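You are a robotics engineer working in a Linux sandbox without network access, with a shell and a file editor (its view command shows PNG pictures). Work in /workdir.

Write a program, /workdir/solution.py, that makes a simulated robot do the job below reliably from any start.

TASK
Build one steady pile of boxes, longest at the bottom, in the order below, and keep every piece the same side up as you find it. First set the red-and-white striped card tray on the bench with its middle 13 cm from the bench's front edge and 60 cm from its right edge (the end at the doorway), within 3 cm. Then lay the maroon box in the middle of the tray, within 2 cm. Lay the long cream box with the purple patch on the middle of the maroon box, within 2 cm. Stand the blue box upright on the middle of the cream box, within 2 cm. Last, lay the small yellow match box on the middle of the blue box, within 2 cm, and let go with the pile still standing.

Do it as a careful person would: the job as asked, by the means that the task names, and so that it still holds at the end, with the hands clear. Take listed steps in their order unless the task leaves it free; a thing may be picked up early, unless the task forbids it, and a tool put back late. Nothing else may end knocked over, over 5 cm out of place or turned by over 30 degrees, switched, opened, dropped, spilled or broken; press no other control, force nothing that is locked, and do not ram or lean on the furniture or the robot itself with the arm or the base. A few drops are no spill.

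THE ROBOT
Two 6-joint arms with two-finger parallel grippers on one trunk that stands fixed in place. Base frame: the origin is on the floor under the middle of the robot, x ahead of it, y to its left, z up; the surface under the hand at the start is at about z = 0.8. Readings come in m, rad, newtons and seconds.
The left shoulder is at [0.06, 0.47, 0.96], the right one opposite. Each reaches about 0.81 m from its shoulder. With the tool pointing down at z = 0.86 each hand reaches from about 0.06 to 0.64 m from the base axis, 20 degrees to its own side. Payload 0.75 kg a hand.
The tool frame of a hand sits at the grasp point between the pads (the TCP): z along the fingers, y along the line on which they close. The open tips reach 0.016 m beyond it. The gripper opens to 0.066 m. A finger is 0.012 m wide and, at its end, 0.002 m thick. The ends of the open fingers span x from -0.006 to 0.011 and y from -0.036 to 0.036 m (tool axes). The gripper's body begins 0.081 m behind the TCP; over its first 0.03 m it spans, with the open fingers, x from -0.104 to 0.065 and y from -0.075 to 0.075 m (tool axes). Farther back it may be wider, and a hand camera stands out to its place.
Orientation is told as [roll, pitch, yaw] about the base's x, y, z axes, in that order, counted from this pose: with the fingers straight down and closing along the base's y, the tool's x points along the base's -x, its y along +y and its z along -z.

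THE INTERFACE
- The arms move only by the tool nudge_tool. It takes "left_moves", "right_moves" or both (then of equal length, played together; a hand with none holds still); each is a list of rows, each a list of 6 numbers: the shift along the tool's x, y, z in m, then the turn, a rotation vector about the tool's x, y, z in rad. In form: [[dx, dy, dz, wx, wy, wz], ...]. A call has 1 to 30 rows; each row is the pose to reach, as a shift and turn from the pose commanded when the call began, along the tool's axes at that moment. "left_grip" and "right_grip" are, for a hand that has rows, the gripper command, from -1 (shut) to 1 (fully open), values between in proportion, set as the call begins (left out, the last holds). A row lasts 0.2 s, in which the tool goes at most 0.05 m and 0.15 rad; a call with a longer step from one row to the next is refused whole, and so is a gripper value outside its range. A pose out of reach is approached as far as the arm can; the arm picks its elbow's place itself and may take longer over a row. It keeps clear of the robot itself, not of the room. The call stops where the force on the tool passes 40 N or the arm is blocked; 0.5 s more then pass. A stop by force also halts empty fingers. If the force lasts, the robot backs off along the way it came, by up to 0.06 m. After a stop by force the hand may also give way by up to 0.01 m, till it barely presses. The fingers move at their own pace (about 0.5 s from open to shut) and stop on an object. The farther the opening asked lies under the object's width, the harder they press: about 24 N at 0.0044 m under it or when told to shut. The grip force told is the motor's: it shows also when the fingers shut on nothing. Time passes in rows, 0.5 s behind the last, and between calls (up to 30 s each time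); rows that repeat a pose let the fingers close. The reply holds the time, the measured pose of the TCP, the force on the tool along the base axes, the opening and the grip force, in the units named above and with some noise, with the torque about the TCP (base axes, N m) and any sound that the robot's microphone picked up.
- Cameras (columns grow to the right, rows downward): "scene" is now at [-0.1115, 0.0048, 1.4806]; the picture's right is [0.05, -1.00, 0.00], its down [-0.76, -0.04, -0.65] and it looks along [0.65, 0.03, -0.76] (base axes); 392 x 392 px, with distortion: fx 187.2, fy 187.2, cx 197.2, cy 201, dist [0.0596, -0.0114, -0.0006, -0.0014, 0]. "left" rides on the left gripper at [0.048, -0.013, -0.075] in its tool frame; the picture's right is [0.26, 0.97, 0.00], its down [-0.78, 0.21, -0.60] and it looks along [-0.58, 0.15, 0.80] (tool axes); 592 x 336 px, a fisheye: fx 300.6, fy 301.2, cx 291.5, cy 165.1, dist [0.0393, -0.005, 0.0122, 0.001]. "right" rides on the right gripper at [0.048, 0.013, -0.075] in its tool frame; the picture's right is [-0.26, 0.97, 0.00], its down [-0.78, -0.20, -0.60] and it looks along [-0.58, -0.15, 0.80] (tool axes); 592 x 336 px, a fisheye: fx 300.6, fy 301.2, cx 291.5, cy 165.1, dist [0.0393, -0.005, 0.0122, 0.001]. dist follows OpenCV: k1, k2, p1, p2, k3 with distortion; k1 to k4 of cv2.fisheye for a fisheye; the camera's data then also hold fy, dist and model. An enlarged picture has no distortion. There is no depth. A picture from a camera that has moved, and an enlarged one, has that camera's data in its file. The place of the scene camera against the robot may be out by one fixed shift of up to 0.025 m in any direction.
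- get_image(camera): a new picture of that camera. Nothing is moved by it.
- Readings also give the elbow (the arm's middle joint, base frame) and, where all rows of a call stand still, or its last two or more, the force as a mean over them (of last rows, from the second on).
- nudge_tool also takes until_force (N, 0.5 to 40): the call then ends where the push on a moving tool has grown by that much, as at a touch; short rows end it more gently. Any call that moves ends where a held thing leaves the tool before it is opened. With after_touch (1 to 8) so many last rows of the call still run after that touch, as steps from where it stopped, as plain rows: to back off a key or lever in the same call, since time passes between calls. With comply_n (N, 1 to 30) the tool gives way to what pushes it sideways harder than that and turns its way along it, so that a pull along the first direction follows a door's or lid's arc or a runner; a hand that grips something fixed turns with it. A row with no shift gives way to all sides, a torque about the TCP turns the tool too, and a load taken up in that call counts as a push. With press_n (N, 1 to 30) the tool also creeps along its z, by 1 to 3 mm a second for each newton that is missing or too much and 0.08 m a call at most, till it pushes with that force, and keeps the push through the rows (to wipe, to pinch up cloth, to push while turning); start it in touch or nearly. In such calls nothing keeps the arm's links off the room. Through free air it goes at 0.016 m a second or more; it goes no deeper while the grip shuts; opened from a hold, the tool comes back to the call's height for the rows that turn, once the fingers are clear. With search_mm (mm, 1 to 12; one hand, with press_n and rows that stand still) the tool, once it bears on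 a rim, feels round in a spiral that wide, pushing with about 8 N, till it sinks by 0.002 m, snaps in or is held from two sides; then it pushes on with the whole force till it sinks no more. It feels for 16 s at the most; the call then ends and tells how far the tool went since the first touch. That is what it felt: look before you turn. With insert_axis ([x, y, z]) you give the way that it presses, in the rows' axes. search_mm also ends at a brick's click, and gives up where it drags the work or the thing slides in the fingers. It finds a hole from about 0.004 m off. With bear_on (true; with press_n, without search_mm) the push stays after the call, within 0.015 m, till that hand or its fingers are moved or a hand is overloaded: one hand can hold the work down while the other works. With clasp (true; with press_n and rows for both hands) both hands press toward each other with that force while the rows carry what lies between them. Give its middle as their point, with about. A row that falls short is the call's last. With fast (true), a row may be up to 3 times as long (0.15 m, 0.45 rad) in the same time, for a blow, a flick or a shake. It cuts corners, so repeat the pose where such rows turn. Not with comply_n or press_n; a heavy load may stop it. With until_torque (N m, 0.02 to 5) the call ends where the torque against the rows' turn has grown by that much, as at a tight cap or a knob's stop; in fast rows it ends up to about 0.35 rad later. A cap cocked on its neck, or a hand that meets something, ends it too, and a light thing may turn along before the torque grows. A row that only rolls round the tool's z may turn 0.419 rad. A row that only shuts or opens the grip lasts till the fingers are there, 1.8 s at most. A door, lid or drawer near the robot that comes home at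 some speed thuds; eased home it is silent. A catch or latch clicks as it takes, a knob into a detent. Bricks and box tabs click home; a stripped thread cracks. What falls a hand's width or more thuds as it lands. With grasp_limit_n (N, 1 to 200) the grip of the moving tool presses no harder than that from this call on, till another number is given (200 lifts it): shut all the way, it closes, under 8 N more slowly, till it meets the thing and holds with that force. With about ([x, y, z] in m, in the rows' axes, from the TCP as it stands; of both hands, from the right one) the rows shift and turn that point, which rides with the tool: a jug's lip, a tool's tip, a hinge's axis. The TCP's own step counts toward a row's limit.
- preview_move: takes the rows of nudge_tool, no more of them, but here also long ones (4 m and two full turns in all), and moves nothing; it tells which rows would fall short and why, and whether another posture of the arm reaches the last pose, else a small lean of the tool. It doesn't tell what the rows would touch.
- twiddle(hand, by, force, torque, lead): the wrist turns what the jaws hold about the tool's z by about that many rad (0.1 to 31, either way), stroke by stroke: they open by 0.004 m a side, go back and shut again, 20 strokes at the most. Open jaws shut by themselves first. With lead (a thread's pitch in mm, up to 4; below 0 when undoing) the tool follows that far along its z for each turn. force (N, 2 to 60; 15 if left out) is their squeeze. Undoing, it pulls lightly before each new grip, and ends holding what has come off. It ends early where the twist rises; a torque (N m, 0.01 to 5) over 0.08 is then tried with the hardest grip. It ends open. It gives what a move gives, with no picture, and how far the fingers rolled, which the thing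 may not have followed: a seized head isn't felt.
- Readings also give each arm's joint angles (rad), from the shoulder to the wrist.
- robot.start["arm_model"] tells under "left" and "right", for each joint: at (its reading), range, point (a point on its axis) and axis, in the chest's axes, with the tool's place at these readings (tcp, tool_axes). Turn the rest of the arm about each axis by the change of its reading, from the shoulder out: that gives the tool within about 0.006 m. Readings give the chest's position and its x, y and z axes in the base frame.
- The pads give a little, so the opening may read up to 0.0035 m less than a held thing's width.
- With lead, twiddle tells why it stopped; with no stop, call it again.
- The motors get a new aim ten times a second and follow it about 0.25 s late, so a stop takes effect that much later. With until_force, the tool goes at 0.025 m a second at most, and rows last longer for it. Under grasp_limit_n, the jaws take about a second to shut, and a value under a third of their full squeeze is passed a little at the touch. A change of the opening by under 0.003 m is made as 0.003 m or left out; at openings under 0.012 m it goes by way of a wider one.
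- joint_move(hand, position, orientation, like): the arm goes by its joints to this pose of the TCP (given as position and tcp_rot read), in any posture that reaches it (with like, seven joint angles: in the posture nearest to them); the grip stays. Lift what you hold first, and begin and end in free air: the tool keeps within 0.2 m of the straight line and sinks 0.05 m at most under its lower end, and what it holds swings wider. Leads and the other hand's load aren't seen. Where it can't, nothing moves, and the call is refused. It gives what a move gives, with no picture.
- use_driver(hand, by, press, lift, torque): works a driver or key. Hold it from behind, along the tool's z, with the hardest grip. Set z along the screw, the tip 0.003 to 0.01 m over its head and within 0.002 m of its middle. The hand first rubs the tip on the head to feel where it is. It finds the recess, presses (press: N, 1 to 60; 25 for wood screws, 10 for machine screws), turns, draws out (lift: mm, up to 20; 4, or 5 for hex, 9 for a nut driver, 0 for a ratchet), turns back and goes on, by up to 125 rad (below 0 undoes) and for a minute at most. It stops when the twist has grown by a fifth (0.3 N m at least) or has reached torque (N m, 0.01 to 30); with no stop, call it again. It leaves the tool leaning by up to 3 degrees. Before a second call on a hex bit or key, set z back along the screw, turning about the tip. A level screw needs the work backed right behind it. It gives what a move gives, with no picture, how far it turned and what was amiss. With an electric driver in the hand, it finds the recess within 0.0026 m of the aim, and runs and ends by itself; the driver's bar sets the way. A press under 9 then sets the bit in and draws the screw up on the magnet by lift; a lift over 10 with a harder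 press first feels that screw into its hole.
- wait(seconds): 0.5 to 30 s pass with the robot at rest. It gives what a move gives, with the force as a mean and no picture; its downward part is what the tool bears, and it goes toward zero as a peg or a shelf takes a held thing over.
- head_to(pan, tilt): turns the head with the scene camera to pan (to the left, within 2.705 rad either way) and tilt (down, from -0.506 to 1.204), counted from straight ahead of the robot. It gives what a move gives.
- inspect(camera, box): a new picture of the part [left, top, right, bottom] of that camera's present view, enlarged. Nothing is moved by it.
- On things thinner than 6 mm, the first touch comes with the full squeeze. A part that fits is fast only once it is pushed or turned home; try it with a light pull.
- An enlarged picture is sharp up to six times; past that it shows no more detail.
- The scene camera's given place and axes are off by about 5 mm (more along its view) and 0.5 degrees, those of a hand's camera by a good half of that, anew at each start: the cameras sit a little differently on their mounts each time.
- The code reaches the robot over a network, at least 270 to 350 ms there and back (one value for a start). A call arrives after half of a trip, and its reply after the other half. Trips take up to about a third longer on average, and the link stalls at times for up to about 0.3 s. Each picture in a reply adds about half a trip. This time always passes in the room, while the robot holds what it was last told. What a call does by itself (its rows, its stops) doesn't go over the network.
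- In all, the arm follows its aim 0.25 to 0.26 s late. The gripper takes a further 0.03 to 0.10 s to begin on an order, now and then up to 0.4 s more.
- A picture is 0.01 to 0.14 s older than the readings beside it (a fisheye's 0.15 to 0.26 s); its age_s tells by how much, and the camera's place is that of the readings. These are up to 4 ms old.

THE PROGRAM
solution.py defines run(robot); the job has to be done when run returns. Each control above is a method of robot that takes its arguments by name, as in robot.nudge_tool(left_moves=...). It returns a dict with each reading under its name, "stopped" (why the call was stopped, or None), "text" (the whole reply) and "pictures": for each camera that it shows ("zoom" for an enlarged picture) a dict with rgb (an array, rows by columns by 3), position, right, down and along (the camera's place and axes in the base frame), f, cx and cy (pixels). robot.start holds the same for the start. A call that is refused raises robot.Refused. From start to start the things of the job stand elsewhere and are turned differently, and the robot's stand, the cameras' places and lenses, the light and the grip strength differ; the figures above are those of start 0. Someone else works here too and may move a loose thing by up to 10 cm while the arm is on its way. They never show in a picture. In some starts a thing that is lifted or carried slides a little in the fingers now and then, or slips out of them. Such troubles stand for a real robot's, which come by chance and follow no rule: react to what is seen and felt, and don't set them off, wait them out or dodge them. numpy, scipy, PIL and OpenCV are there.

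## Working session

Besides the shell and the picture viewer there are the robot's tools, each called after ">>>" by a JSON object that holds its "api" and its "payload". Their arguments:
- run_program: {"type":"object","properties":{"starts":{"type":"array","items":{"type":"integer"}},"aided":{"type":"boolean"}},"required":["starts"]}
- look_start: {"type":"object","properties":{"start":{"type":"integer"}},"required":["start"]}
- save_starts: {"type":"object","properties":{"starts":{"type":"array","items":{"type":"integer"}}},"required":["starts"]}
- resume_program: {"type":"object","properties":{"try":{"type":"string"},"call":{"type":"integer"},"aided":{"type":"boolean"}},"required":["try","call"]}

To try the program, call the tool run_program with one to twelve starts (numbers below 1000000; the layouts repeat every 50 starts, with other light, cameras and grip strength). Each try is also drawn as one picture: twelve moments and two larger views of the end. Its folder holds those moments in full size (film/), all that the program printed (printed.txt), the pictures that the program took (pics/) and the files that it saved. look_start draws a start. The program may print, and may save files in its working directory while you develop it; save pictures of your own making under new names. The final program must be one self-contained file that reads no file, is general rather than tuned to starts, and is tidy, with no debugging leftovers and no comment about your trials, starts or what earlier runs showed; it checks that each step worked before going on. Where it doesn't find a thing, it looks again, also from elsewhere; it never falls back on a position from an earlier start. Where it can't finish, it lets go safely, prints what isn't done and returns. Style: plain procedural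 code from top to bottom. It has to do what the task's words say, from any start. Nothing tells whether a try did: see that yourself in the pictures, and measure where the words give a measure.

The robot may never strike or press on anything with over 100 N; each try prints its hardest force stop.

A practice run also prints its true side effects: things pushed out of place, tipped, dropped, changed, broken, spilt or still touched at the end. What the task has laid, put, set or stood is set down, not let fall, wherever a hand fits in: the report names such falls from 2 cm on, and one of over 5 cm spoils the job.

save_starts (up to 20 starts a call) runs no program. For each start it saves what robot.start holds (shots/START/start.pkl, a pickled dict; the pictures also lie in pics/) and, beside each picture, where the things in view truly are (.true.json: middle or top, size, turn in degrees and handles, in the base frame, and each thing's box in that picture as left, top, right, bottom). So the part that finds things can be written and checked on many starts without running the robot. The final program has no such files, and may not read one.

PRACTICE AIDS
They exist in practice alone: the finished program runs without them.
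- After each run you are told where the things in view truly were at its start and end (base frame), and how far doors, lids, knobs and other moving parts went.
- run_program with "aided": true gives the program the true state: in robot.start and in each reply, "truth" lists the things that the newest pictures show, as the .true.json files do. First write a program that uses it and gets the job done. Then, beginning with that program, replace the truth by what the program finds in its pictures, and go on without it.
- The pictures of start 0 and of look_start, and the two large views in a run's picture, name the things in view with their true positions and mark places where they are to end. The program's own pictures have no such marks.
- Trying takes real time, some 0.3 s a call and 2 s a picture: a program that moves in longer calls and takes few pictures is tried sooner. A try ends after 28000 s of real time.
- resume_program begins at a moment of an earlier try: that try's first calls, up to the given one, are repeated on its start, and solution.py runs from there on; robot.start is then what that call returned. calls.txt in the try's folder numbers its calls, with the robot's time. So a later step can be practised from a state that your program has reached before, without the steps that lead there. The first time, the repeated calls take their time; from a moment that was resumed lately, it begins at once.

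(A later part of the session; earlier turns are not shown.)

```bash
cd /workdir && cat src/a_geometry.py src/b_vision.py
```

```text
"""Build a pile on the bench: striped tray, maroon box, cream box, blue box, match box.

Every piece is modelled as a cuboid whose edges are fitted to the pictures. The same fit
corrects the cameras' poses, and with them the difference between where a hand is read and
where it really is. All poses are kept in the frame of the corrected scene camera.
"""
import itertools

import cv2
import numpy as np
from scipy.spatial.transform import Rotation

BENCH_Z = 0.8
FROM_FRONT_EDGE = 0.13
FROM_RIGHT_EDGE = 0.60
CLEAR_DEPTH = 0.25  # the bench is free of tools this far from its front edge
EDGE_STEP = 0.05  # the least colour step, per 2 mm, that counts as an edge of the bench

ORDER = ("tray", "maroon", "cream", "blue", "yellow")
SIZE = {
    "tray": np.array([0.1888, 0.109, 0.0204]),
    "maroon": np.array([0.1296, 0.0545, 0.040]),
    "cream": np.array([0.1238, 0.0316, 0.036]),
    "blue": np.array([0.0456, 0.0496, 0.0873]),
    "yellow": np.array([0.0498, 0.0358, 0.015]),
}
TRAY_FLOOR = 0.0035
TRAY_BEND = 0.0034  # at the rim, the end walls lean outward and both side walls lean one way
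TOLERANCE = {"tray": 0.03, "maroon": 0.02, "cream": 0.02, "blue": 0.02, "yellow": 0.02}
GRIP_DEPTH = {"tray": 0.013, "maroon": 0.026, "cream": 0.024, "blue": 0.038, "yellow": 0.012}
CARRY_CLEARANCE = 0.016
MOST_MOVES = 24
HOPELESS = 40  # the cost of a move that leads nowhere
HEAD_TILT = 0.93

HANDS = ("left", "right")
OTHER = {"left": "right", "right": "left"}
SIDE = {"left": 1, "right": -1}
FULL_OPENING = 0.066
WRIST_TO_TCP = 0.2
ARM_LENGTH = 0.6  # from the shoulder to the wrist, stretched out
JOINT_LAG = np.array([0.002, 0.021, 0.0, 0.008, 0.0025, 0.003, 0.004])  # from friction, rad

UP = np.array([0.0, 0.0, 1.0])
TOOL_DOWN = np.diag([-1.0, 1.0, -1.0])
SIGNS = np.array(list(itertools.product((-1.0, 1.0), repeat=3)))
FACES_DOWN = Rotation.from_euler("xy", [(0, 0), (90, 0), (0, 90), (-90, 0), (0, -90)], True).as_matrix()
EDGES = [(i, j) for i, j in itertools.combinations(range(8), 2) if i ^ j in (1, 2, 4)]


# ---------------------------------------------------------------- geometry

def turn(vector):
    return cv2.Rodrigues(np.asarray(vector, float))[0]


def turn_between(start, end):
    """The rotation vector, in base axes, that takes one set of axes to another."""
    return Rotation.from_matrix(end @ start.T).as_rotvec()


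def wrap(angle, period=2 * np.pi):
    return (angle + period / 2) % period - period / 2


def level_direction(angle):
    return np.array([np.cos(angle), np.sin(angle), 0.0])


def level_distance(points, point):
    return np.linalg.norm((points - point)[..., :2], axis=-1)


def tool_axes(heading, lean):
    """Fingers down, leaning toward the heading, closing across it."""
    return turn(heading * UP) @ turn([0, -lean, 0]) @ TOOL_DOWN


def resting(name, place, yaw, floor, face=FACES_DOWN[0]):
    """A piece flat on a floor at this height, upright unless another face is given."""
    centre = np.array([place[0], place[1], floor + np.abs(face[2]) @ SIZE[name] / 2])
    return {"name": name, "p": centre, "R": turn(yaw * UP) @ face}


def face_down(thing):
    """The quarter turn, if any, from upright to the face that the piece rests on."""
    return FACES_DOWN[np.argmax(FACES_DOWN[:, 2] @ thing["R"][2])]


def yaw_of(thing):
    axes = thing["R"] @ face_down(thing).T
    return np.arctan2(axes[1, 0], axes[0, 0])


def tilt_of(thing):
    return np.arccos(np.clip(thing["R"][2, 2], -1, 1))


def to_world(body, points):
    return body["p"] + points @ body["R"].T


def to_local(body, points):
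    return (points - body["p"]) @ body["R"]


def attached(parent, child):
    """The world pose of something whose pose is given in the parent's frame."""
    return dict(child, p=to_world(parent, child["p"]), R=parent["R"] @ child["R"])


def relative(parent, child):
    return dict(child, p=to_local(parent, child["p"]), R=parent["R"].T @ child["R"])


def inverted(pose):
    return {"p": -pose["p"] @ pose["R"], "R": pose["R"].T}


def offset(body, shift):
    return dict(body, p=body["p"] + shift)


def corners(thing):
    return to_world(thing, SIGNS * SIZE[thing["name"]] / 2)


def bottom_of(thing):
    return corners(thing)[:, 2].min()


def top_of(thing):
    return corners(thing)[:, 2].max()


def along_edges(vertices, spacing):
    """Points along the twelve edges of a six-faced solid."""
    points = []
    for i, j in EDGES:
        count = int(np.linalg.norm(vertices[i] - vertices[j]) / spacing) + 2
        points.append(np.linspace(vertices[i], vertices[j], count))
    return np.vstack(points)


def blocks_of(thing):
    """A piece as (centre, half size) blocks in its own frame; the tray is four walls."""
    half = SIZE[thing["name"]] / 2
    if thing["name"] != "tray":
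        return [(np.zeros(3), half)]
    walls = []
    for axis, sign in itertools.product((0, 1), (-1, 1)):
        centre, wall = np.zeros(3), half.copy()
        centre[axis], wall[axis] = sign * (half[axis] - 0.001), 0.001
        walls.append((centre, wall))
    return walls


def distance_to(thing, points):
    """Distance of each point from the piece, negative inside it."""
    distances = []
    for centre, half in blocks_of(thing):
        gap = np.abs(to_local(thing, points) - centre) - half
        distances.append(np.linalg.norm(np.maximum(gap, 0), axis=1) + np.minimum(gap.max(1), 0))
    return np.min(distances, axis=0)


def outside_footprint(thing, points):
    """Level distance of each point from the rectangle that the piece covers."""
    frame = {"p": thing["p"], "R": turn(yaw_of(thing) * UP)}
    half = np.abs(to_local(frame, corners(thing))).max(0)
    gap = (np.abs(to_local(frame, points)) - half)[..., :2]
    return np.linalg.norm(np.maximum(gap, 0), axis=-1) + np.minimum(gap.max(-1), 0)


def footprint_gap(first, second):
    return min(outside_footprint(first, along_edges(corners(second), 0.01)).min(),
               outside_footprint(second, along_edges(corners(first), 0.01)).min())


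def hidden_by(thing, eye, points, grow=0.001):
    """Which points the piece hides from the eye."""
    origin = to_local(thing, eye)
    rays = (points - eye) @ thing["R"] + 1e-12
    own_surface = 1 - 0.005 / np.linalg.norm(rays, axis=1)
    hidden = np.zeros(len(points), bool)
    for centre, half in blocks_of(thing):
        low = (centre - half - grow - origin) / rays
        high = (centre + half + grow - origin) / rays
        enter, leave = np.minimum(low, high).max(1), np.maximum(low, high).min(1)
        hidden |= (enter < leave) & (enter < own_surface) & (leave > 0)
    return hidden


# ---------------------------------------------------------------- the robot's own shape

def block(xs, ys, zs):
    return np.stack(np.meshgrid(xs, ys, zs, indexing="ij"), axis=-1).reshape(-1, 3).astype(float)


def finger_solids(opening):
    solids = []
    inner = opening / 2
    for side in (-1, 1):
        tip = block((-0.003, 0.008), (inner, inner + 0.003), (0.016,))
        root = block((-0.025, 0.020), (inner, inner + 0.029), (-0.045,))
        carriage = block((-0.026, 0.026), (inner, inner + 0.036), (-0.081, -0.040))
        solids += [np.vstack([tip, root]) * [1, side, 1], carriage * [1, side, 1]]
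    return solids


def body_solids(hand):
    camera_y = -0.013 * SIDE[hand]
    return [
        block((-0.035, 0.038), (-0.075, 0.075), (-0.125, -0.081)),
        block((0.036, 0.068), (camera_y - 0.015, camera_y + 0.015), (-0.105, -0.068)),
        block((-0.106, -0.030), (-0.026, 0.026), (-0.150, -0.078)),
        block((-0.045, 0.045), (-0.045, 0.045), (-0.245, -0.120)),
    ]


def hand_points(hand, opening):
    solids = finger_solids(opening) + body_solids(hand)
    return np.vstack([along_edges(solid, 0.012) for solid in solids])


def finger_edges():
    """Points and directions along the open fingers' outline, as a hand camera sees it."""
    outline = [((0.0075, -0.0002, 0.016), (-0.0019, -0.0002, 0.016), 3),
               ((-0.0019, -0.0002, 0.016), (-0.0181, 0.0042, -0.030), 8),
               ((0.0075, 0.0032, 0.016), (0.0138, 0.0162, -0.015), 8)]
    points, directions = [], []
    for side, (start, end, count) in itertools.product((-1, 1), outline):
        start, end = (np.array([start, end]) + [0, FULL_OPENING / 2, 0]) * [1, side, 1]
        for part in 0.1 + 0.8 * (np.arange(count) + 0.5) / count:
            points.append(start + part * (end - start))
            directions.append((end - start) / np.linalg.norm(end - start))
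    return np.array(points), np.array(directions)


# ---------------------------------------------------------------- kinematics

def forward(job, hand, angles):
    """The tool's pose at these joint angles, with every joint's axis and a point on it."""
    model = job["arm"][hand]
    axes_now, origin = job["chest"]["R"], job["chest"]["p"]
    axes, points = [], []
    for axis, point, rest, angle in zip(model["axis"], model["point"], model["at"], angles):
        axes.append(axes_now @ axis)
        points.append(axes_now @ point + origin)
        axes_now = axes_now @ turn(axis * (angle - rest))
        origin = points[-1] - axes_now @ point
    p = axes_now @ model["tcp"] + origin
    axes, points = np.array(axes), np.array(points)
    jacobian = np.vstack([np.cross(axes, p - points).T, axes.T])
    return {"p": p, "R": axes_now @ model["tool_axes"].T, "joints": points, "jacobian": jacobian}


def inverse(job, hand, pose, angles):
    """The joint angles near the given ones that come closest to the pose."""
    low, high = job["arm"][hand]["range"].T
    weight = np.array([1, 1, 1, 0.2, 0.2, 0.2])
    for _ in range(40):
        now = forward(job, hand, angles)
        error = weight * np.r_[pose["p"] - now["p"], turn_between(now["R"], pose["R"])]
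        if np.linalg.norm(error) < 5e-5:
            break
        jacobian = weight[:, None] * now["jacobian"]
        step = jacobian.T @ np.linalg.solve(jacobian @ jacobian.T + 1e-4 * np.eye(6), error)
        angles = np.clip(angles + step * min(1, 0.3 / np.abs(step).max()), low, high)
    return angles


def joint_angles(job, hand):
    return np.array(job["read"][hand + "_joint angles"])


def opening_of(job, hand):
    return job["read"][hand + "_gripper_width"]


def read_pose(readings, hand):
    axes = Rotation.from_euler("xyz", readings[hand + "_tcp_rot"]).as_matrix() @ TOOL_DOWN
    return {"p": np.array(readings[hand + "_position"]), "R": axes}


# ---------------------------------------------------------------- how far the hands are off

def posture(job, hand, angles):
    """What a hand's error (shift, then turn) is made of at these joint angles."""
    pose = forward(job, hand, angles)
    basis = np.zeros((6, 17))
    basis[3:, :7] = 0.035 * pose["jacobian"][3:]
    basis[:3, 7:14] = 0.008 * pose["jacobian"][:3]
    basis[:3, 14:] = 0.003 * pose["R"]
    return {"hand": hand, "angles": angles, "basis": basis}


def error_covariance(first, second):
    """Both hands share the scene camera's shift; each adds its own, smooth with posture."""
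    shared = np.diag([0.015, 0.015, 0.006, 0.004, 0.004, 0.008]) ** 2
    if first["hand"] != second["hand"]:
        return shared
    apart = np.sum((first["angles"] - second["angles"]) ** 2 * [4, 4, 0, 4, 1, 1, 1])
    local = np.exp(-apart / 2) * np.diag([0.002] * 3 + [0.008] * 3) ** 2
    return shared + first["basis"] @ second["basis"].T + local


def learn_error(job, hand, error, noise):
    job["sightings"].append(dict(posture(job, hand, joint_angles(job, hand)), error=error))
    job["noises"].append(noise)
    seen = job["sightings"]
    total = np.block([[error_covariance(a, b) for b in seen] for a in seen])
    for k, own in enumerate(job["noises"]):
        total[6 * k:6 * k + 6, 6 * k:6 * k + 6] += own
    job["error weights"] = np.linalg.inv(total)


def expected_error(job, hand, angles):
    """Mean and covariance of a hand's error, by Gaussian regression on all sightings."""
    here = posture(job, hand, angles)
    covariance = error_covariance(here, here)
    if not job["sightings"]:
        return np.zeros(6), covariance
    link = np.hstack([error_covariance(here, seen) for seen in job["sightings"]])
    gain = link @ job["error weights"]
    errors = np.concatenate([seen["error"] for seen in job["sightings"]])
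    return gain @ errors, covariance - gain @ link.T


def true_pose(job, hand):
    pose = read_pose(job["read"], hand)
    error = expected_error(job, hand, joint_angles(job, hand))[0]
    return {"p": pose["p"] + error[:3], "R": turn(error[3:]) @ pose["R"]}


# ---------------------------------------------------------------- pictures

def project(view, points):
    x, y, z = np.moveaxis(to_local(view, points), -1, 0)
    if view["model"] == "fisheye":
        radius = np.hypot(x, y) + 1e-12
        angle = np.arctan2(radius, z)
        square = angle * angle
        k1, k2, k3, k4 = view["dist"]
        scale = angle * (1 + square * (k1 + square * (k2 + square * (k3 + square * k4)))) / radius
        x, y = x * scale, y * scale
    else:
        x, y = x / np.maximum(z, 1e-3), y / np.maximum(z, 1e-3)
        if view["model"] == "radial":
            square = x * x + y * y
            scale = 1 + square * (view["dist"][0] + square * view["dist"][1])
            x, y = x * scale, y * scale
    return np.stack([view["f"] * x + view["cx"], view["fy"] * y + view["cy"]], axis=-1)


def pick(image, pixels):
    """The image's values at the nearest pixels."""
    columns = np.clip(np.rint(pixels[..., 0]), 0, image.shape[1] - 1).astype(int)
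    rows = np.clip(np.rint(pixels[..., 1]), 0, image.shape[0] - 1).astype(int)
    return image[rows, columns]


def in_sight(view, points, things=(), grow=0.001):
    """Which points lie in the picture, hidden by neither the robot nor these things."""
    pixels = project(view, points)
    height, width = view["rgb"].shape[:2]
    seen = np.all((pixels > 4) & (pixels < [width - 5, height - 5]), axis=1)
    seen &= to_local(view, points)[:, 2] > 0.01
    seen &= np.linalg.norm(points - view["p"], axis=1) < pick(view["robot depth"], pixels)
    for thing in things:
        seen &= ~hidden_by(thing, view["p"], points, grow)
    return seen


def new_view(picture):
    logs = np.log(picture["rgb"].astype(np.float32) + 12)
    grey = logs.mean(2, keepdims=True)
    return {
        "rgb": picture["rgb"], "p": np.array(picture["position"], float),
        "R": Rotation.from_matrix(np.column_stack(
            [picture["right"], picture["down"], picture["along"]])).as_matrix(),
        "model": picture.get("model"), "dist": picture.get("dist"), "f": picture["f"],
        "fy": picture.get("fy", picture["f"]), "cx": picture["cx"], "cy": picture["cy"],
        "contrast": cv2.GaussianBlur(grey + 2 * (logs - grey), (0, 0), 0.8),
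        "robot depth": np.full(grey.shape[:2], np.inf, np.float32), "maps": {},
    }


def mask_robot(job, view, own_hand=None):
    """Note how near the robot's own parts are in every pixel that they cover."""
    for hand in HANDS:
< truncated lines 392-401 >
...s[5])):
                solids += [centre + 0.035 * SIGNS for centre in np.linspace(start, end, 6)]
        for solid in solids:
            points = along_edges(solid, 0.02)
            local = to_local(view, points)
            ahead = local[:, 2] > 0.15 * np.linalg.norm(local, axis=1)
            if ahead.sum() < 3:
                continue
            cover = np.zeros(view["robot depth"].shape, np.uint8)
            hull = cv2.convexHull(np.rint(project(view, points[ahead])).astype(np.int32))
            cv2.fillConvexPoly(cover, hull, 1)
            depth = np.linalg.norm(local, axis=1).min()
            np.minimum(view["robot depth"], depth, out=view["robot depth"], where=cover > 0)


def ramp(values, zero_at, one_at):
    return np.clip((values - zero_at) / (one_at - zero_at), 0, 1)


def mark_colours(job, view):
    """How much every pixel looks like each piece, with the bench as the neutral colour."""
    logs = np.log(cv2.GaussianBlur(view["rgb"].astype(np.float32), (0, 0), 1.0) + 8)
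    tones = np.dstack([logs[..., 0] - logs[..., 1], logs[..., 2] - logs[..., 1], logs.mean(2)])
    bench = block(np.arange(0.02, CLEAR_DEPTH - 0.01, 0.01), np.arange(0.02, 1.2, 0.01), (0,))
    bench = to_world(job["bench"], bench)
    seen = in_sight(view, bench, job["things"].values(), 0.008)
    samples = pick(tones, project(view, bench[seen])) if seen.sum() > 20 else tones[::8, ::8]
    red, blue, light = np.moveaxis(tones - np.median(samples.reshape(-1, 3), axis=0), -1, 0)
    pale = ramp(light, 0.35, 0.65) * ramp(np.abs(blue), 0.42, 0.28)
    stripe = ramp(red, 0.3, 0.5) * ramp(light, -0.1, 0.2)
    purple = ramp(blue, 0.25, 0.4) * ramp(red, -0.05, 0.05) * ramp(light, 0.0, 0.3)
    view["colour"] = {
        "tray": np.maximum(pale, stripe),
        "maroon": ramp(red + blue, 0.1, 0.22) * ramp(red, 0.03, 0.1) * ramp(light, 0.6, 0.4),
        "cream": np.maximum(pale, purple),
        "blue": ramp(blue - red, 0.4, 0.7),
        "yellow": np.interp(-blue, [0.06, 0.16, 0.35], [0, 0.7, 1]) * ramp(red, 0.4, 0.28),
        "bench": (ramp(np.abs(red), 0.18, 0.1) * ramp(np.abs(blue), 0.25, 0.15)
                  * ramp(light, 0.75, 0.55)),
    }


def edge_map(view, blur):
    """Edge strength by direction, as the cosine and sine of twice the edge normal's angle."""
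    if ("edges", blur) not in view["maps"]:
        dx = cv2.Sobel(view["contrast"], -1, 1, 0) / 8
        dy = cv2.Sobel(view["contrast"], -1, 0, 1) / 8
        xx, xy, yy = (dx * dx).sum(2), (dx * dy).sum(2), (dy * dy).sum(2)
        directed = np.dstack([xx - yy, 2 * xy]) / (xx + yy + 0.05 ** 2)[..., None]
        view["maps"]["edges", blur] = cv2.GaussianBlur(directed, (0, 0), blur)
    return view["maps"]["edges", blur]


def colour_map(view, name, blur):
    if (name, blur) not in view["maps"]:
        view["maps"][name, blur] = cv2.GaussianBlur(view["colour"][name], (0, 0), blur)
    return view["maps"][name, blur]


def from_above(view, image, xs, ys, z, things):
    """The image laid out on the level plane at this height, and where nothing hides that."""
    points = block(xs, ys, (z,))
    pixels = project(view, points).astype(np.float32).reshape(len(xs), len(ys), 2)
    laid_out = cv2.remap(image, pixels, None, cv2.INTER_LINEAR, borderMode=cv2.BORDER_REPLICATE)
    return laid_out, in_sight(view, points, things).reshape(len(xs), len(ys))


# ---------------------------------------------------------------- fitting models to pictures

def freedom(pivot, covariance, mean=None):
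    """An unknown shift and turn about the pivot, to be given to a camera or a piece."""
    mean = np.zeros(6) if mean is None else mean
    if np.ndim(covariance) == 1:
        covariance = np.diag(np.square(covariance))
    return {"pivot": pivot, "covariance": covariance, "mean": mean, "x": mean.copy()}


def current(body):
    """The camera or piece where its freedom now puts it."""
    free = body.get("free")
    if free is None:
        return body
    turned = turn(free["x"][3:])
    p = free["pivot"] + free["x"][:3] + turned @ (body["p"] - free["pivot"])
    return dict(body, p=p, R=turned @ body["R"], free=None)


def facing_edges(view, thing, spacing):
    """Points on the edges that face the camera, their directions, and which are outline."""
    half = SIZE[thing["name"]] / 2
    eye = to_local(thing, view["p"])
    vertices = SIGNS * half
    if thing["name"] == "tray":
        rim = SIGNS[:, 2] > 0
        vertices[rim, 0] += TRAY_BEND * SIGNS[rim, 0]
        vertices[rim, 1] += TRAY_BEND
    pixels = project(view, to_world(thing, vertices))
    points, directions, outline = [np.zeros((0, 3))], [np.zeros((0, 3))], []
    for i, j in EDGES:
        middle = (SIGNS[i] + SIGNS[j]) / 2
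        facing = (eye * middle - half)[middle != 0] / np.linalg.norm(eye - middle * half)
        if facing.max() < 0 or 0 < facing.min() < 0.06:
            continue
        if thing["name"] == "tray" and (middle[2] == 0 or 0 < facing[0] < 0.15):
            continue
        count = int(np.clip(np.linalg.norm(pixels[i] - pixels[j]) / spacing, 2, 20))
        parts = 0.05 + 0.9 * (np.arange(count) + 0.5) / count
        span = vertices[j] - vertices[i]
        points.append(vertices[i] + parts[:, None] * span)
        directions.append(np.tile(span / np.linalg.norm(span), (count, 1)))
        outline += [facing.min() <= 0] * count
    return np.vstack(points), np.vstack(directions), np.array(outline, bool)


def visible_edges(view, thing, others, spacing=8):
    """Edge points in sight: places, pixels, outward normals in the picture, outline flags."""
    if thing["name"] == "fingers":
        points, directions = finger_edges()
        outline = np.zeros(len(points), bool)
    else:
        points, directions, outline = facing_edges(view, thing, spacing)
    points, directions = to_world(thing, points), directions @ thing["R"].T
    seen = in_sight(view, points, [other for other in others if other["name"] != thing["name"]])
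    points, directions, outline = points[seen], directions[seen], outline[seen]
    pixels = project(view, points)
    tangents = project(view, points + 1e-4 * directions) - pixels
    normals = tangents[:, ::-1] * [-1, 1] / (np.linalg.norm(tangents, axis=1)[:, None] + 1e-12)
    inward = ((pixels - project(view, thing["p"])) * normals).sum(1) < 0
    normals[inward] *= -1
    return points, pixels, normals, outline


def visible_faces(view, thing, others):
    """Points in sight on the faces that are turned to the camera."""
    half = SIZE[thing["name"]] / 2
    eye = to_local(thing, view["p"])
    grid = np.array(list(itertools.product((-0.7, -0.25, 0.25, 0.7), repeat=2)))
    points = [np.zeros((0, 3))]
    for axis in range(3):
        if abs(eye[axis]) - half[axis] > 0.2 * np.linalg.norm(eye):
            points.append(np.insert(grid, axis, np.sign(eye[axis]), axis=1) * half)
    points = to_world(thing, np.vstack(points))
    return points[in_sight(view, points, [o for o in others if o["name"] != thing["name"]])]


def nearest_edges(view, pixels, normals, reach):
    """How far along each normal the likeliest edge in the picture lies, and how clear it is."""
    across = np.arange(-reach - 1.5, reach + 1.6, 0.5)
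    lengthwise = np.arange(-4, 4.1, 2)
    tangents = normals[:, ::-1] * [-1, 1]
    grid = (pixels[:, None, None] + normals[:, None, None] * across[:, None, None]
            + tangents[:, None, None] * lengthwise[:, None])
    strips = cv2.remap(view["contrast"], grid.reshape(len(pixels), -1, 2).astype(np.float32),
                       None, cv2.INTER_LINEAR, borderMode=cv2.BORDER_REPLICATE)
    profiles = strips.reshape(*grid.shape[:3], 3).mean(2)
    slope = np.linalg.norm(profiles[:, 4:] - profiles[:, :-4], axis=2) / 2
    before, here, after, across = slope[:, :-2], slope[:, 1:-1], slope[:, 2:], across[3:-3]
    merit = ((here >= before) & (here > after)) * np.sqrt(here) * np.exp(-(across / reach) ** 2)
    best = np.arange(len(pixels)), merit.argmax(1)
    bend = np.minimum(before[best] - 2 * here[best] + after[best], -1e-9)
    clarity = ramp(here[best], 0.015, 0.07) * (merit[best] > 0)
    distance = across[best[1]] + 0.25 * (before[best] - after[best]) / bend
    return np.where(clarity > 0, distance, reach), clarity


def adjust(views, things, reaches=(6, 4, 3, 3, 2)):
    """Refine every freedom of these views and things until the edges meet the pictures."""
    freedoms = list({id(body["free"]): body["free"]
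                     for body in views + things if body.get("free")}.values())
    column = {id(free): slice(6 * k, 6 * k + 6) for k, free in enumerate(freedoms)}
    prior = np.zeros((6 * len(freedoms), 6 * len(freedoms)))
    for free in freedoms:
        prior[column[id(free)], column[id(free)]] = np.linalg.inv(free["covariance"])
    for reach in reaches:
        rows, distances, clarities = [np.zeros((0, len(prior)))], [[]], [[]]
        things_now = [current(thing) for thing in things]
        for view, (thing, thing_now) in itertools.product(views, zip(things, things_now)):
            if not (view.get("free") or thing.get("free")):
                continue
            view_now = current(view)
            points, pixels, normals, _ = visible_edges(view_now, thing_now, things_now)
            if len(points) == 0:
                continue
            distance, clarity = nearest_edges(view, pixels, normals, reach)
            pull = np.column_stack([((project(view_now, points + 1e-5 * axis) - pixels)
                                     * normals).sum(1) / 1e-5 for axis in np.eye(3)])
            row = np.zeros((len(points), len(prior)))
            for free, sign in ((thing.get("free"), 1), (view.get("free"), -1)):
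                if free:
                    lever = points - free["pivot"] - free["x"][:3]
                    row[:, column[id(free)]] += sign * np.hstack([pull, np.cross(lever, pull)])
            rows.append(row)
            distances.append(distance)
            clarities.append(clarity * (0.5 if thing["name"] == "tray" else 1))
        rows, distances, clarities = np.vstack(rows), np.hstack(distances), np.hstack(clarities)
        restraint = prior @ np.concatenate([free["x"] - free["mean"] for free in freedoms])
        step = np.zeros(len(prior))
        for k in range(8):
            misses = (distances - rows @ step) / max(1.2, reach * 0.7 ** k)
            weights = clarities / (1 + misses ** 2) ** 2 / 1.5 ** 2
            evidence = rows.T @ (rows * weights[:, None])
            step = np.linalg.solve(evidence + prior, rows.T @ (weights * distances) - restraint)
        for free in freedoms:
            free["x"] = free["x"] + step[column[id(free)]]
    spread = np.linalg.inv(evidence + prior)
    for free in freedoms:
        free["spread"] = spread[column[id(free)], column[id(free)]]


def agreement(views, thing, things):
    """How well the pictures bear a piece out: edge points met, edge points in sight, colour."""
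    thing, things = current(thing), [current(other) for other in things]
    met, count, colours = 0.0, 0, []
    for view in map(current, views):
        points, pixels, normals, _ = visible_edges(view, thing, things)
        if len(points):
            distance, clarity = nearest_edges(view, pixels, normals, 3)
            met += np.sum(ramp(np.abs(distance), 2.5, 1.2) * ramp(clarity, 0, 0.4))
            count += len(points)
        if "colour" in view:
            faces = project(view, visible_faces(view, thing, things))
            colours += list(pick(view["colour"][thing["name"]], faces))
    return {"met": met, "count": count, "share": met / max(count, 1),
            "colour": np.mean(colours) if colours else 0.0}


def rate(views, things, free, trials, blur):
    """A score for each trial value of one freedom, from edge and colour maps."""
    turns = Rotation.from_rotvec(trials[:, 3:]).as_matrix()
    back = turn(free["x"][3:])
    things_now = [current(thing) for thing in things]
    scores = np.zeros(len(trials))
    for view, (thing, thing_now) in itertools.product(views, zip(things, things_now)):
        if thing.get("free") is not free and view.get("free") is not free:
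            continue
        view_now = current(view)
        points, _, normals, outline = visible_edges(view_now, thing_now, things_now, 14)
        if len(points) == 0:
            continue
        if "colour" in view:
            points = np.vstack([points, visible_faces(view_now, thing_now, things_now)[::2]])
        if thing.get("free") is free:
            arms = (points - free["pivot"] - free["x"][:3]) @ back
            moved = arms @ turns.transpose(0, 2, 1) + free["pivot"] + trials[:, None, :3]
            pixels = project(view_now, moved)
        else:
            pixels = project(view, (points - free["pivot"] - trials[:, None, :3]) @ turns + free["pivot"])
        on_edges, on_faces = pixels[:, :len(normals)], pixels[:, len(normals):]
        doubled = np.column_stack([normals[:, 0] ** 2 - normals[:, 1] ** 2, 2 * normals.prod(1)])
        scores += (pick(edge_map(view, blur), on_edges) * doubled).sum((1, 2))
        if "colour" in view:
            colours = colour_map(view, thing["name"], blur)
            rim, outward = on_edges[:, outline], (blur + 1) * normals[outline]
            scores += 0.4 * (pick(colours, rim - outward) - pick(colours, rim + outward)).sum(1)
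            scores += 0.3 * pick(colours, on_faces).sum(1)
    return scores


def strayed(free, values):
    """How far these values lie from a freedom's mean, as squared standard deviations."""
    apart = values - free["mean"]
    return ((apart @ np.linalg.inv(free["covariance"])) * apart).sum(-1)


def search(views, things, free, count=2500):
    """Find one freedom by ever finer random trials; refine the best, and the mean as well."""
    random = np.random.default_rng(0)
    scatter = np.linalg.cholesky(free["covariance"]).T
    best = free["mean"][None]
    for width, blur, keep in ((1.4, 5.0, 30), (0.4, 3.0, 15), (0.15, 2.0, 60)):
        parents = best[np.arange(count) % len(best)]
        trials = np.vstack([best, parents + width * random.normal(size=(count, 6)) @ scatter])
        scores = rate(views, things, free, trials, blur) - 0.1 * strayed(free, trials)
        best = trials[np.argsort(-scores)[:keep]]
        free["x"] = best[0]
    involved = [thing for thing in things if thing.get("free") is free] or things
    unlike = np.linalg.norm((best - best[0]) @ np.linalg.inv(scatter), axis=1)
    only_this = [[body if body.get("free") is free else current(body) for body in bodies]
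                 for bodies in (views, things)]
    results = []
    for start in (free["mean"], best[0], best[np.argmax(unlike)]):
        free["x"] = start
        adjust(*only_this)
        met = sum(agreement(views, thing, things)["met"] for thing in involved)
        results.append((met - 0.3 * strayed(free, free["x"]), free["x"], free["spread"]))
    _, free["x"], free["spread"] = max(results, key=lambda result: result[0])
```

```bash
cd /workdir && cat src/c_survey.py src/d_motion.py
```

```text
# ---------------------------------------------------------------- taking pictures

def scene_view(job, place, size):
    """An enlarged scene picture, `size` pixels of the whole view wide, around a place."""
    whole = job["whole scene"]
    limit = np.array(whole["rgb"].shape[1::-1]) - size
    left, top = (int(v) for v in np.clip(project(whole, place) - size / 2, 0, limit))
    reply = job["robot"].inspect(camera="scene", box=[left, top, left + size, top + size])
    return corrected_scene(job, reply["pictures"]["zoom"])


def corrected_scene(job, picture):
    view = current(dict(new_view(picture), free=job["scene error"]))
    mask_robot(job, view)
    mark_colours(job, view)
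    return view


def close_view(job, thing):
    return scene_view(job, thing["p"], 65)


def wide_views(job):
    """Overlapping pictures of the front of the bench."""
    places = to_world(job["bench"], block((0.13,), (0.1, 0.45, 0.8, 1.15), (0,)))
    return [scene_view(job, place, 140) for place in places]


def turn_head(job, pan):
    job["read"] = job["robot"].head_to(pan=pan, tilt=HEAD_TILT)
    job["whole scene"] = new_view(job["robot"].get_image(camera="scene")["pictures"]["scene"])


def hand_view(job, hand):
    """A hand camera's picture, free to be off by as much as that hand may be."""
    view = new_view(job["robot"].get_image(camera=hand)["pictures"][hand])
    pose = read_pose(job["read"], hand)
    view["p"] = view["p"] + pose["R"] @ job["mount"][hand]
    mean, covariance = expected_error(job, hand, joint_angles(job, hand))
    view["free"] = freedom(pose["p"], covariance + np.diag([0.001] * 3 + [0.005] * 3) ** 2, mean)
    mask_robot(job, current(view), hand)
    view_now = current(view)
    mark_colours(job, view_now)
    view["colour"] = view_now["colour"]
    return view


def finger_view(readings, hand, picture):
    """A picture of the open fingers, with the camera's pose in the tool's frame."""
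    return relative(read_pose(readings, hand), new_view(picture))


def calibrate_mount(job, hand, views):
    """Find from the fingers' outline how far the camera sits from its nominal place."""
    fingers = {"name": "fingers", "p": np.zeros(3), "R": np.eye(3)}
    free = freedom(np.zeros(3), [0.0025] * 3 + [1e-4] * 3)
    views = [dict(view, free=free) for view in views]
    search(views, [fingers], free)
    if agreement(views, fingers, [])["share"] > 0.55:
        job["mount"][hand] = free["x"][:3]


def sight_hand(job, hand, wanted):
    """Look with a hand and learn its error; False if the wanted piece isn't where expected."""
    view = hand_view(job, hand)
    free, things = view["free"], list(job["things"].values())
    search([view], things, free)
    fit = agreement([view], job["things"][wanted], things)
    if fit["met"] < 12 or fit["share"] < 0.55:
        return False
    prior = np.linalg.inv(free["covariance"])
    noise = np.linalg.inv(np.linalg.inv(free["spread"]) - 0.999 * prior)
    error = free["x"] + noise @ prior @ (free["x"] - free["mean"])
    learn_error(job, hand, error, noise + np.diag([0.0006] * 3 + [0.004] * 3) ** 2)
    return True


# ---------------------------------------------------------------- finding the bench and the pieces

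def on_a_level(thing, shift, twist):
    """The piece, free to slide and turn on what it stands on."""
    return dict(thing, free=freedom(thing["p"], [shift, shift, 1e-4, 1e-3, 1e-3, twist]))


def likely_places(job, view, model):
    """The best few places and turns of a piece by its colour, from a top view of the picture."""
    cell = 0.004
    xs = job["bench"]["p"][0] + np.arange(-0.12, CLEAR_DEPTH + 0.2, cell)
    ys = job["bench"]["p"][1] + np.arange(-0.08, 1.4, cell)
    height = model["p"][2]
    others = others_than(job, model["name"])
    colour, seen = from_above(view, view["colour"][model["name"]], xs, ys, height, others)
    points = block(xs, ys, (height,))
    if seen.sum() < 100:
        return []
    evidence = np.where(seen, colour - 0.4, 0).astype(np.float32)
    sight = points[seen.ravel()].mean(0) - view["p"]
    found = []
    for yaw in np.arange(0, np.pi, np.pi / 18):
        shape = corners(dict(model, R=turn(yaw * UP) @ model["R"])) - model["p"]
        shadow = (shape - shape[:, 2:] * sight / sight[2])[:, 1::-1] / cell + 35
        inside = np.zeros((71, 71), np.uint8)
        cv2.fillConvexPoly(inside, cv2.convexHull(np.rint(shadow * 16).astype(np.int32)), 1, shift=4)
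        around = cv2.dilate(inside, np.ones((9, 9), np.uint8)) - inside
        template = inside / inside.sum() - around / around.sum()
        match = cv2.filter2D(evidence, -1, template.astype(np.float32), borderType=cv2.BORDER_CONSTANT)
        for _ in range(3):
            i, j = np.unravel_index(match.argmax(), match.shape)
            found.append((match[i, j], np.array([xs[i], ys[j], height]), yaw))
            match[max(i - 12, 0):i + 13, max(j - 12, 0):j + 13] = -1
    places = []
    for match, p, yaw in sorted(found, key=lambda entry: -entry[0]):
        if match > 0.2 and all(np.linalg.norm(p - place["p"]) > 0.04 for _, place in places):
            places.append((match, dict(model, p=p, R=turn(yaw * UP) @ model["R"])))
    return places[:3]


def others_than(job, name):
    return [thing for thing in job["things"].values() if thing["name"] != name]


def fit_thing(job, views, thing, count=1200):
    """Fit a piece that has a freedom; the result carries how well the pictures agree."""
    things = others_than(job, thing["name"]) + [thing]
    search(views, things, thing["free"], count)
    fit = agreement(views, thing, things)
    fit["merit"] = (fit["met"] / (fit["count"] + 10) + 0.5 * fit["colour"]
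                    - 0.06 * (tilt_of(current(thing)) > 0.02))
    fit["likely"] = fit["count"] >= 8 and fit["share"] > 0.55 and fit["colour"] > 0.45
    fit["certain"] = fit["likely"] and fit["count"] >= 20 and fit["share"] > 0.85
    return dict(current(thing), **fit)


def best_of(fits):
    likely = [fit for fit in fits if fit and fit["likely"]]
    return max(likely, key=lambda fit: fit["merit"], default=None)


def fit_standing(job, views, thing, shift, twist):
    """Fit a piece on its level; one that looks nearly the same another way round, both ways."""
    best = fit_thing(job, views, on_a_level(thing, shift, twist))
    other_way = {"tray": np.pi, "blue": np.pi / 2}.get(thing["name"])
    if other_way and tilt_of(thing) < 0.3:
        turned = on_a_level(dict(best, R=turn(other_way * UP) @ best["R"]), 0.003, 0.03)
        best = max(best, fit_thing(job, views, turned), key=lambda fit: fit["merit"])
    return best


def fit_closely(job, thing):
    return fit_standing(job, [close_view(job, thing)], thing, 0.004, 0.05)


def candidates(job, views, name, face):
    """The likeliest places of a piece on the bench, each with the picture that shows it."""
    places = [(match, place, view) for view in views
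              for match, place in likely_places(job, view, resting(name, (0, 0), 0, BENCH_Z, face))]
    return [entry[1:] for entry in sorted(places, key=lambda entry: -entry[0])[:4]]


def find_in(job, views, name):
    """The best likely fit of a piece upright on the bench in these pictures, or None."""
    return best_of([fit_standing(job, [view], place, 0.006, 0.15)
                    for place, view in candidates(job, views, name, FACES_DOWN[0])])


def overlaps(job, thing):
    edges = along_edges(corners(thing), 0.004)
    return bottom_of(thing) < BENCH_Z or any(
        min(distance_to(other, edges).min(),
            distance_to(thing, along_edges(corners(other), 0.004)).min()) < -0.0008
        for other in others_than(job, thing["name"]))


def fit_leaning(job, view, place):
    """Fit a piece at any tilt, at the distance from the camera where it rests on something."""
    place = offset(place, 0.008 * UP)
    loose = dict(place, free=freedom(place["p"], [0.01, 0.01, 0.008, 0.22, 0.22, 0.25]))
    fit = fit_thing(job, [view], loose, 5000)
    ray = (fit["p"] - view["p"]) / np.linalg.norm(fit["p"] - view["p"])
    distances = np.arange(-0.05, 0.03, 0.002)
    blocked = np.array([overlaps(job, offset(fit, distance * ray)) for distance in distances])
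    touching = distances[1:][blocked[1:] & ~blocked[:-1]]
    if not len(touching):
        return None
    fit = offset(fit, min(touching, key=abs) * ray)
    return fit_thing(job, [view], dict(fit, free=freedom(fit["p"], [0.001] * 3 + [0.02] * 3)))


def right_way_round(job, view, thing, stood_at):
    """A box on its side, with its top where its print is lighter, else away from where it stood."""
    points = visible_faces(view, thing, others_than(job, thing["name"]))
    heights = to_local(thing, points)[:, 2] / SIZE[thing["name"]][2]
    light = pick(view["contrast"], project(view, points)).mean(1)
    upper, lower = (light[np.abs(heights - middle) < 0.2] for middle in (0.25, -0.25))
    clue = 0.1 * np.sign((thing["p"] - stood_at) @ thing["R"][:, 2])
    if len(upper) and len(lower):
        clue += upper.mean() - lower.mean()
    return thing if clue > 0 else dict(thing, R=thing["R"] * [-1, 1, -1])


def find_fallen(job, views, name, stood_at):
    """The best likely fit of a piece that lies on its side or leans on something, or None."""
    fits = []
    for face in FACES_DOWN[:1 if name == "tray" else 3]:
        for place, _ in candidates(job, views, name, face)[:2]:
            view = close_view(job, place)
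            flat = fit_standing(job, [view], place, 0.006, 0.15)
            fit = flat if flat["certain"] else best_of([flat, fit_leaning(job, view, place)])
            if fit and tilt_of(fit) > np.pi / 4:
                fit = right_way_round(job, view, fit, stood_at)
            fits.append(fit)
    return best_of(fits)


def step_profiles(job, views, xs, ys, axis):
    """Colour steps along one base axis in a top view of the bench, summed over the pictures."""
    steps, counts = 0, 0
    for view in views:
        picture, seen = from_above(view, view["contrast"], xs, ys, BENCH_Z, job["things"].values())
        seen = cv2.erode(seen.astype(np.uint8), np.ones((7, 7), np.uint8))
        steps += np.gradient(cv2.GaussianBlur(picture, (0, 0), 1.0), axis=axis) * seen[..., None]
        counts += seen
    return steps, counts


def line_strengths(steps, seen, slope, pieces):
    """For every row, the colour step that most of a line with this slope has in common."""
    height, width = seen.shape
    shear = np.float32([[1, 0, 0], [slope, 1, -slope * width / 2]])
    flags = cv2.INTER_LINEAR | cv2.WARP_INVERSE_MAP
    steps = cv2.warpAffine(steps, shear, (width, height), flags=flags)
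    seen = cv2.warpAffine(seen.astype(np.float32), shear, (width, height), flags=flags)
    means = [steps[:, part].sum(1) / (seen[:, part].sum(1, keepdims=True) + 3)
             for part in np.array_split(np.arange(width), pieces)]
    return np.linalg.norm(np.median(means, axis=0), axis=1)


def find_bench(job, views):
    """The bench's front right corner, with x pointing into the bench and y along its front."""
    cell = 0.002
    behind = np.median([thing["p"][0] for thing in job["things"].values()]) - 0.03
    xs, ys = np.arange(behind - 0.25, behind, cell), np.arange(-0.5, 0.5, cell)
    steps, seen = step_profiles(job, views, xs, ys, 0)
    slope = max(np.arange(-0.2, 0.2, 0.004), key=lambda s: np.sum(line_strengths(steps, seen, s, 9) ** 2))
    strength = line_strengths(steps, seen, slope, 9)
    peaks = (strength[1:-1] > strength[2:]) & (strength[1:-1] >= strength[:-2]) & (strength[1:-1] > EDGE_STEP)
    if not peaks.any():
        return None
    front = np.array([xs[1:-1][peaks].max(), ys.mean(), BENCH_Z])
    axes = turn(-np.arctan(slope) * UP)
    xs, ys = front[0] - 0.6 * slope + np.arange(0.02, 0.2, cell), np.arange(-0.95, -0.35, cell)
    steps, seen = step_profiles(job, views, xs, ys, 1)
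    strength = line_strengths(steps.transpose(1, 0, 2).copy(), seen.T.copy(), -slope, 5)
    if strength.max() < EDGE_STEP:
        return None
    right = np.array([xs.mean(), ys[strength.argmax()], BENCH_Z])
    return {"p": front + axes[:, 1] * ((right - front) @ axes[:, 1]), "R": axes}


def calibrate_scene(job, views):
    """The pieces' known sizes give the scene camera's true height and lean over the bench."""
    free = freedom(views[0]["p"], [0.015, 0.015, 0.015, 0.006, 0.006, 0.006])
    views = [dict(view, free=free) for view in views]
    things = [on_a_level(thing, 0.05, 0.1) for thing in job["things"].values()]
    adjust(views, things, (4, 4, 3, 3, 3, 2, 2))
    job["scene error"] = free
    job["things"] = {thing["name"]: current(thing) for thing in things}


# ---------------------------------------------------------------- moving the arms

def heading_of(pose):
    return np.arctan2(-pose["R"][0, 1], pose["R"][1, 1])


def shoulder_of(job, hand):
    return to_world(job["chest"], job["arm"][hand]["point"][1])


def wrist_from_shoulder(job, hand, pose):
    return pose["p"] - WRIST_TO_TCP * pose["R"][:, 2] - shoulder_of(job, hand)


def twist_of(job, hand, pose):
    """The hand's heading, counted from the direction in which its arm points."""
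    x, y, _ = wrist_from_shoulder(job, hand, pose)
    return wrap(heading_of(pose) - np.arctan2(y, x))


def send(job, hand, aims, grip=None):
    """One call of nudge_tool through these commanded poses; False if it was stopped."""
    rows = [np.zeros(6)]
    for aim in aims + aims[-1:]:
        step = relative(job["aim"][hand], aim)
        row = np.r_[step["p"], turn_between(np.eye(3), step["R"])]
        change = row - rows[-1]
        count = int(max(np.linalg.norm(change[:3]) / 0.045, np.linalg.norm(change[3:]) / 0.14)) + 1
        rows += list(np.linspace(rows[-1], row, count + 1)[1:])
    rows = rows[1:31]
    arguments = {hand + "_moves": [row.tolist() for row in rows]}
    if grip is not None:
        arguments[hand + "_grip"] = grip
    try:
        job["read"] = job["robot"].nudge_tool(**arguments)
    except job["robot"].Refused:
        return False
    last = attached(job["aim"][hand], {"p": rows[-1][:3], "R": turn(rows[-1][3:])})
    job["aim"][hand] = read_pose(job["read"], hand) if job["read"]["stopped"] else last
    move_load(job, hand)
    return not job["read"]["stopped"]


def set_opening(job, hand, opening):
    grip = float(np.clip(2 * opening / FULL_OPENING - 1, -1, 1))
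    send(job, hand, [job["aim"][hand]] * 3, grip)


def drive(job, hand, poses):
    """Lead a hand through true poses. Each joint trails its aim by its friction and its sag."""
    start = wanted = expected = joint_angles(job, hand)
    sag = job["sag"][hand]
    lead = inverse(job, hand, job["aim"][hand], start) - sag
    aims = []
    for pose in poses:
        error = expected_error(job, hand, wanted)[0]
        reading = {"p": pose["p"] - error[:3], "R": turn(-error[3:]) @ pose["R"]}
        wanted = inverse(job, hand, reading, wanted)
        ahead = wanted - expected
        lead = np.where(np.abs(ahead) > 0.0015, wanted + np.sign(ahead) * JOINT_LAG, lead)
        expected = np.clip(expected, lead - JOINT_LAG, lead + JOINT_LAG)
        aims.append(forward(job, hand, lead + sag))
    if not send(job, hand, aims):
        return False
    gain = 0.9 if np.abs(expected - start).max() > 0.15 else 0.6
    job["sag"][hand] = np.clip(sag + gain * (expected - joint_angles(job, hand)), -0.06, 0.06)
    return True


def relax(job, hand):
    """Bring the aim back to where the hand is, so that it neither presses nor creeps."""
    send(job, hand, [forward(job, hand, joint_angles(job, hand) + job["sag"][hand])])


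def move_load(job, hand):
    load = job["load"][hand]
    if load:
        job["things"][load["name"]] = attached(true_pose(job, hand), load)


def follow(job, hand, poses, pace=0.005):
    """Go straight from each of these poses to the next, by so many metres a row."""
    steps = [true_pose(job, hand)]
    for pose in poses:
        last = steps[-1]
        shift, turning = pose["p"] - last["p"], turn_between(last["R"], pose["R"])
        count = int(max(np.linalg.norm(shift), np.linalg.norm(turning) / 4) / pace) + 1
        steps += [{"p": last["p"] + part * shift, "R": turn(part * turning) @ last["R"]}
                  for part in np.arange(1, count + 1) / count]
    return all(drive(job, hand, steps[k:k + 22]) for k in range(1, len(steps), 22))


def is_near(pose, goal, shift, angle):
    return (np.linalg.norm(pose["p"] - goal["p"]) < shift
            and np.linalg.norm(turn_between(pose["R"], goal["R"])) < angle)


def settle(job, hand, pose, shift=0.002):
    """Go straight to a pose and correct until the readings agree with it."""
    for _ in range(4):
        if is_near(true_pose(job, hand), pose, shift, 10 * shift):
            return True
        if not follow(job, hand, [pose]):
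            return False
    now = true_pose(job, hand)
    return is_near(now, pose, 3.5 * shift, 25 * shift) and abs(to_local(pose, now["p"])[1]) < 2 * shift


def ground_under(job, points):
    """The height of the bench, and of the tools and bottles that stand farther back on it."""
    depth = to_local(job["bench"], points)[:, 0]
    return BENCH_Z + 0.18 * ramp(depth, CLEAR_DEPTH + 0.01, CLEAR_DEPTH + 0.15)


def lowest_safe(job, hand, pose, clearance):
    """The least height of the TCP at which the hand and its load pass over everything."""
    points, load = hand_points(hand, opening_of(job, hand)), job["load"][hand]
    room_to_slide = 0
    if load:
        half = SIGNS * SIZE[load["name"]] / 2
        shells = [along_edges(half * scale, 0.012) for scale in (1, [0.4, 0.4, 1])]
        points = np.vstack([points, to_world(load, np.vstack(shells))])
        room_to_slide = GRIP_DEPTH[load["name"]] / 3
    points = to_world(pose, points)
    ground = ground_under(job, points)
    for thing in others_than(job, load and load["name"]):
        near = outside_footprint(thing, points) < 0.025
        ground[near] = np.maximum(ground[near], top_of(thing) + room_to_slide)
    return pose["p"][2] + (ground + clearance - points[:, 2]).max()


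def raised_clear(job, hand, pose, clearance):
    return offset(pose, UP * max(0, lowest_safe(job, hand, pose, clearance) - pose["p"][2]))


def path_between(job, hand, start, end):
    """Poses along the straight line, swinging round the way that the wrist can go."""
    twists = twist_of(job, hand, end) - twist_of(job, hand, start)
    swing = twists + wrap(heading_of(end) - heading_of(start) - twists)
    swung = turn(swing * UP) @ start["R"]
    shift, rest = end["p"] - start["p"], turn_between(swung, end["R"])
    count = int(max(np.linalg.norm(shift) / 0.02, (abs(swing) + np.linalg.norm(rest)) / 0.08)) + 1
    return [{"p": start["p"] + part * shift,
             "R": turn((part - 1) * swing * UP) @ turn(part * rest) @ swung}
            for part in np.linspace(0, 1, count + 1)]


def travel(job, hand, end):
    """Go to a pose, rising over what lies between. A load is otherwise kept close to the bench."""
    poses = path_between(job, hand, true_pose(job, hand), end)
    index = np.arange(len(poses))
    loaded = job["load"][hand] is not None
    clearance = CARRY_CLEARANCE if loaded else 0.025
    heights = np.array([lowest_safe(job, hand, pose, clearance) for pose in poses])
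    for k in index[[0, -1]] if loaded else index:
        heights[k] = max(heights[k], poses[k]["p"][2])
    heights = (heights - 0.025 * np.abs(index - index[:, None])).max(1)
    poses = [offset(pose, UP * (height - pose["p"][2])) for pose, height in zip(poses, heights)]
    return follow(job, hand, poses + [end], 0.021)


def rest_pose(job, hand):
    """A pose in which the arm is out of the way and out of the scene camera's view."""
    return {"p": shoulder_of(job, hand) + [0.24, -0.05 * SIDE[hand], 0.14], "R": TOOL_DOWN}


def withdraw(job, hand):
    if not is_near(true_pose(job, hand), rest_pose(job, hand), 0.04, 0.3):
        travel(job, hand, rest_pose(job, hand))
    if opening_of(job, hand) < FULL_OPENING - 0.002 and not job["load"][hand]:
        set_opening(job, hand, FULL_OPENING)
```

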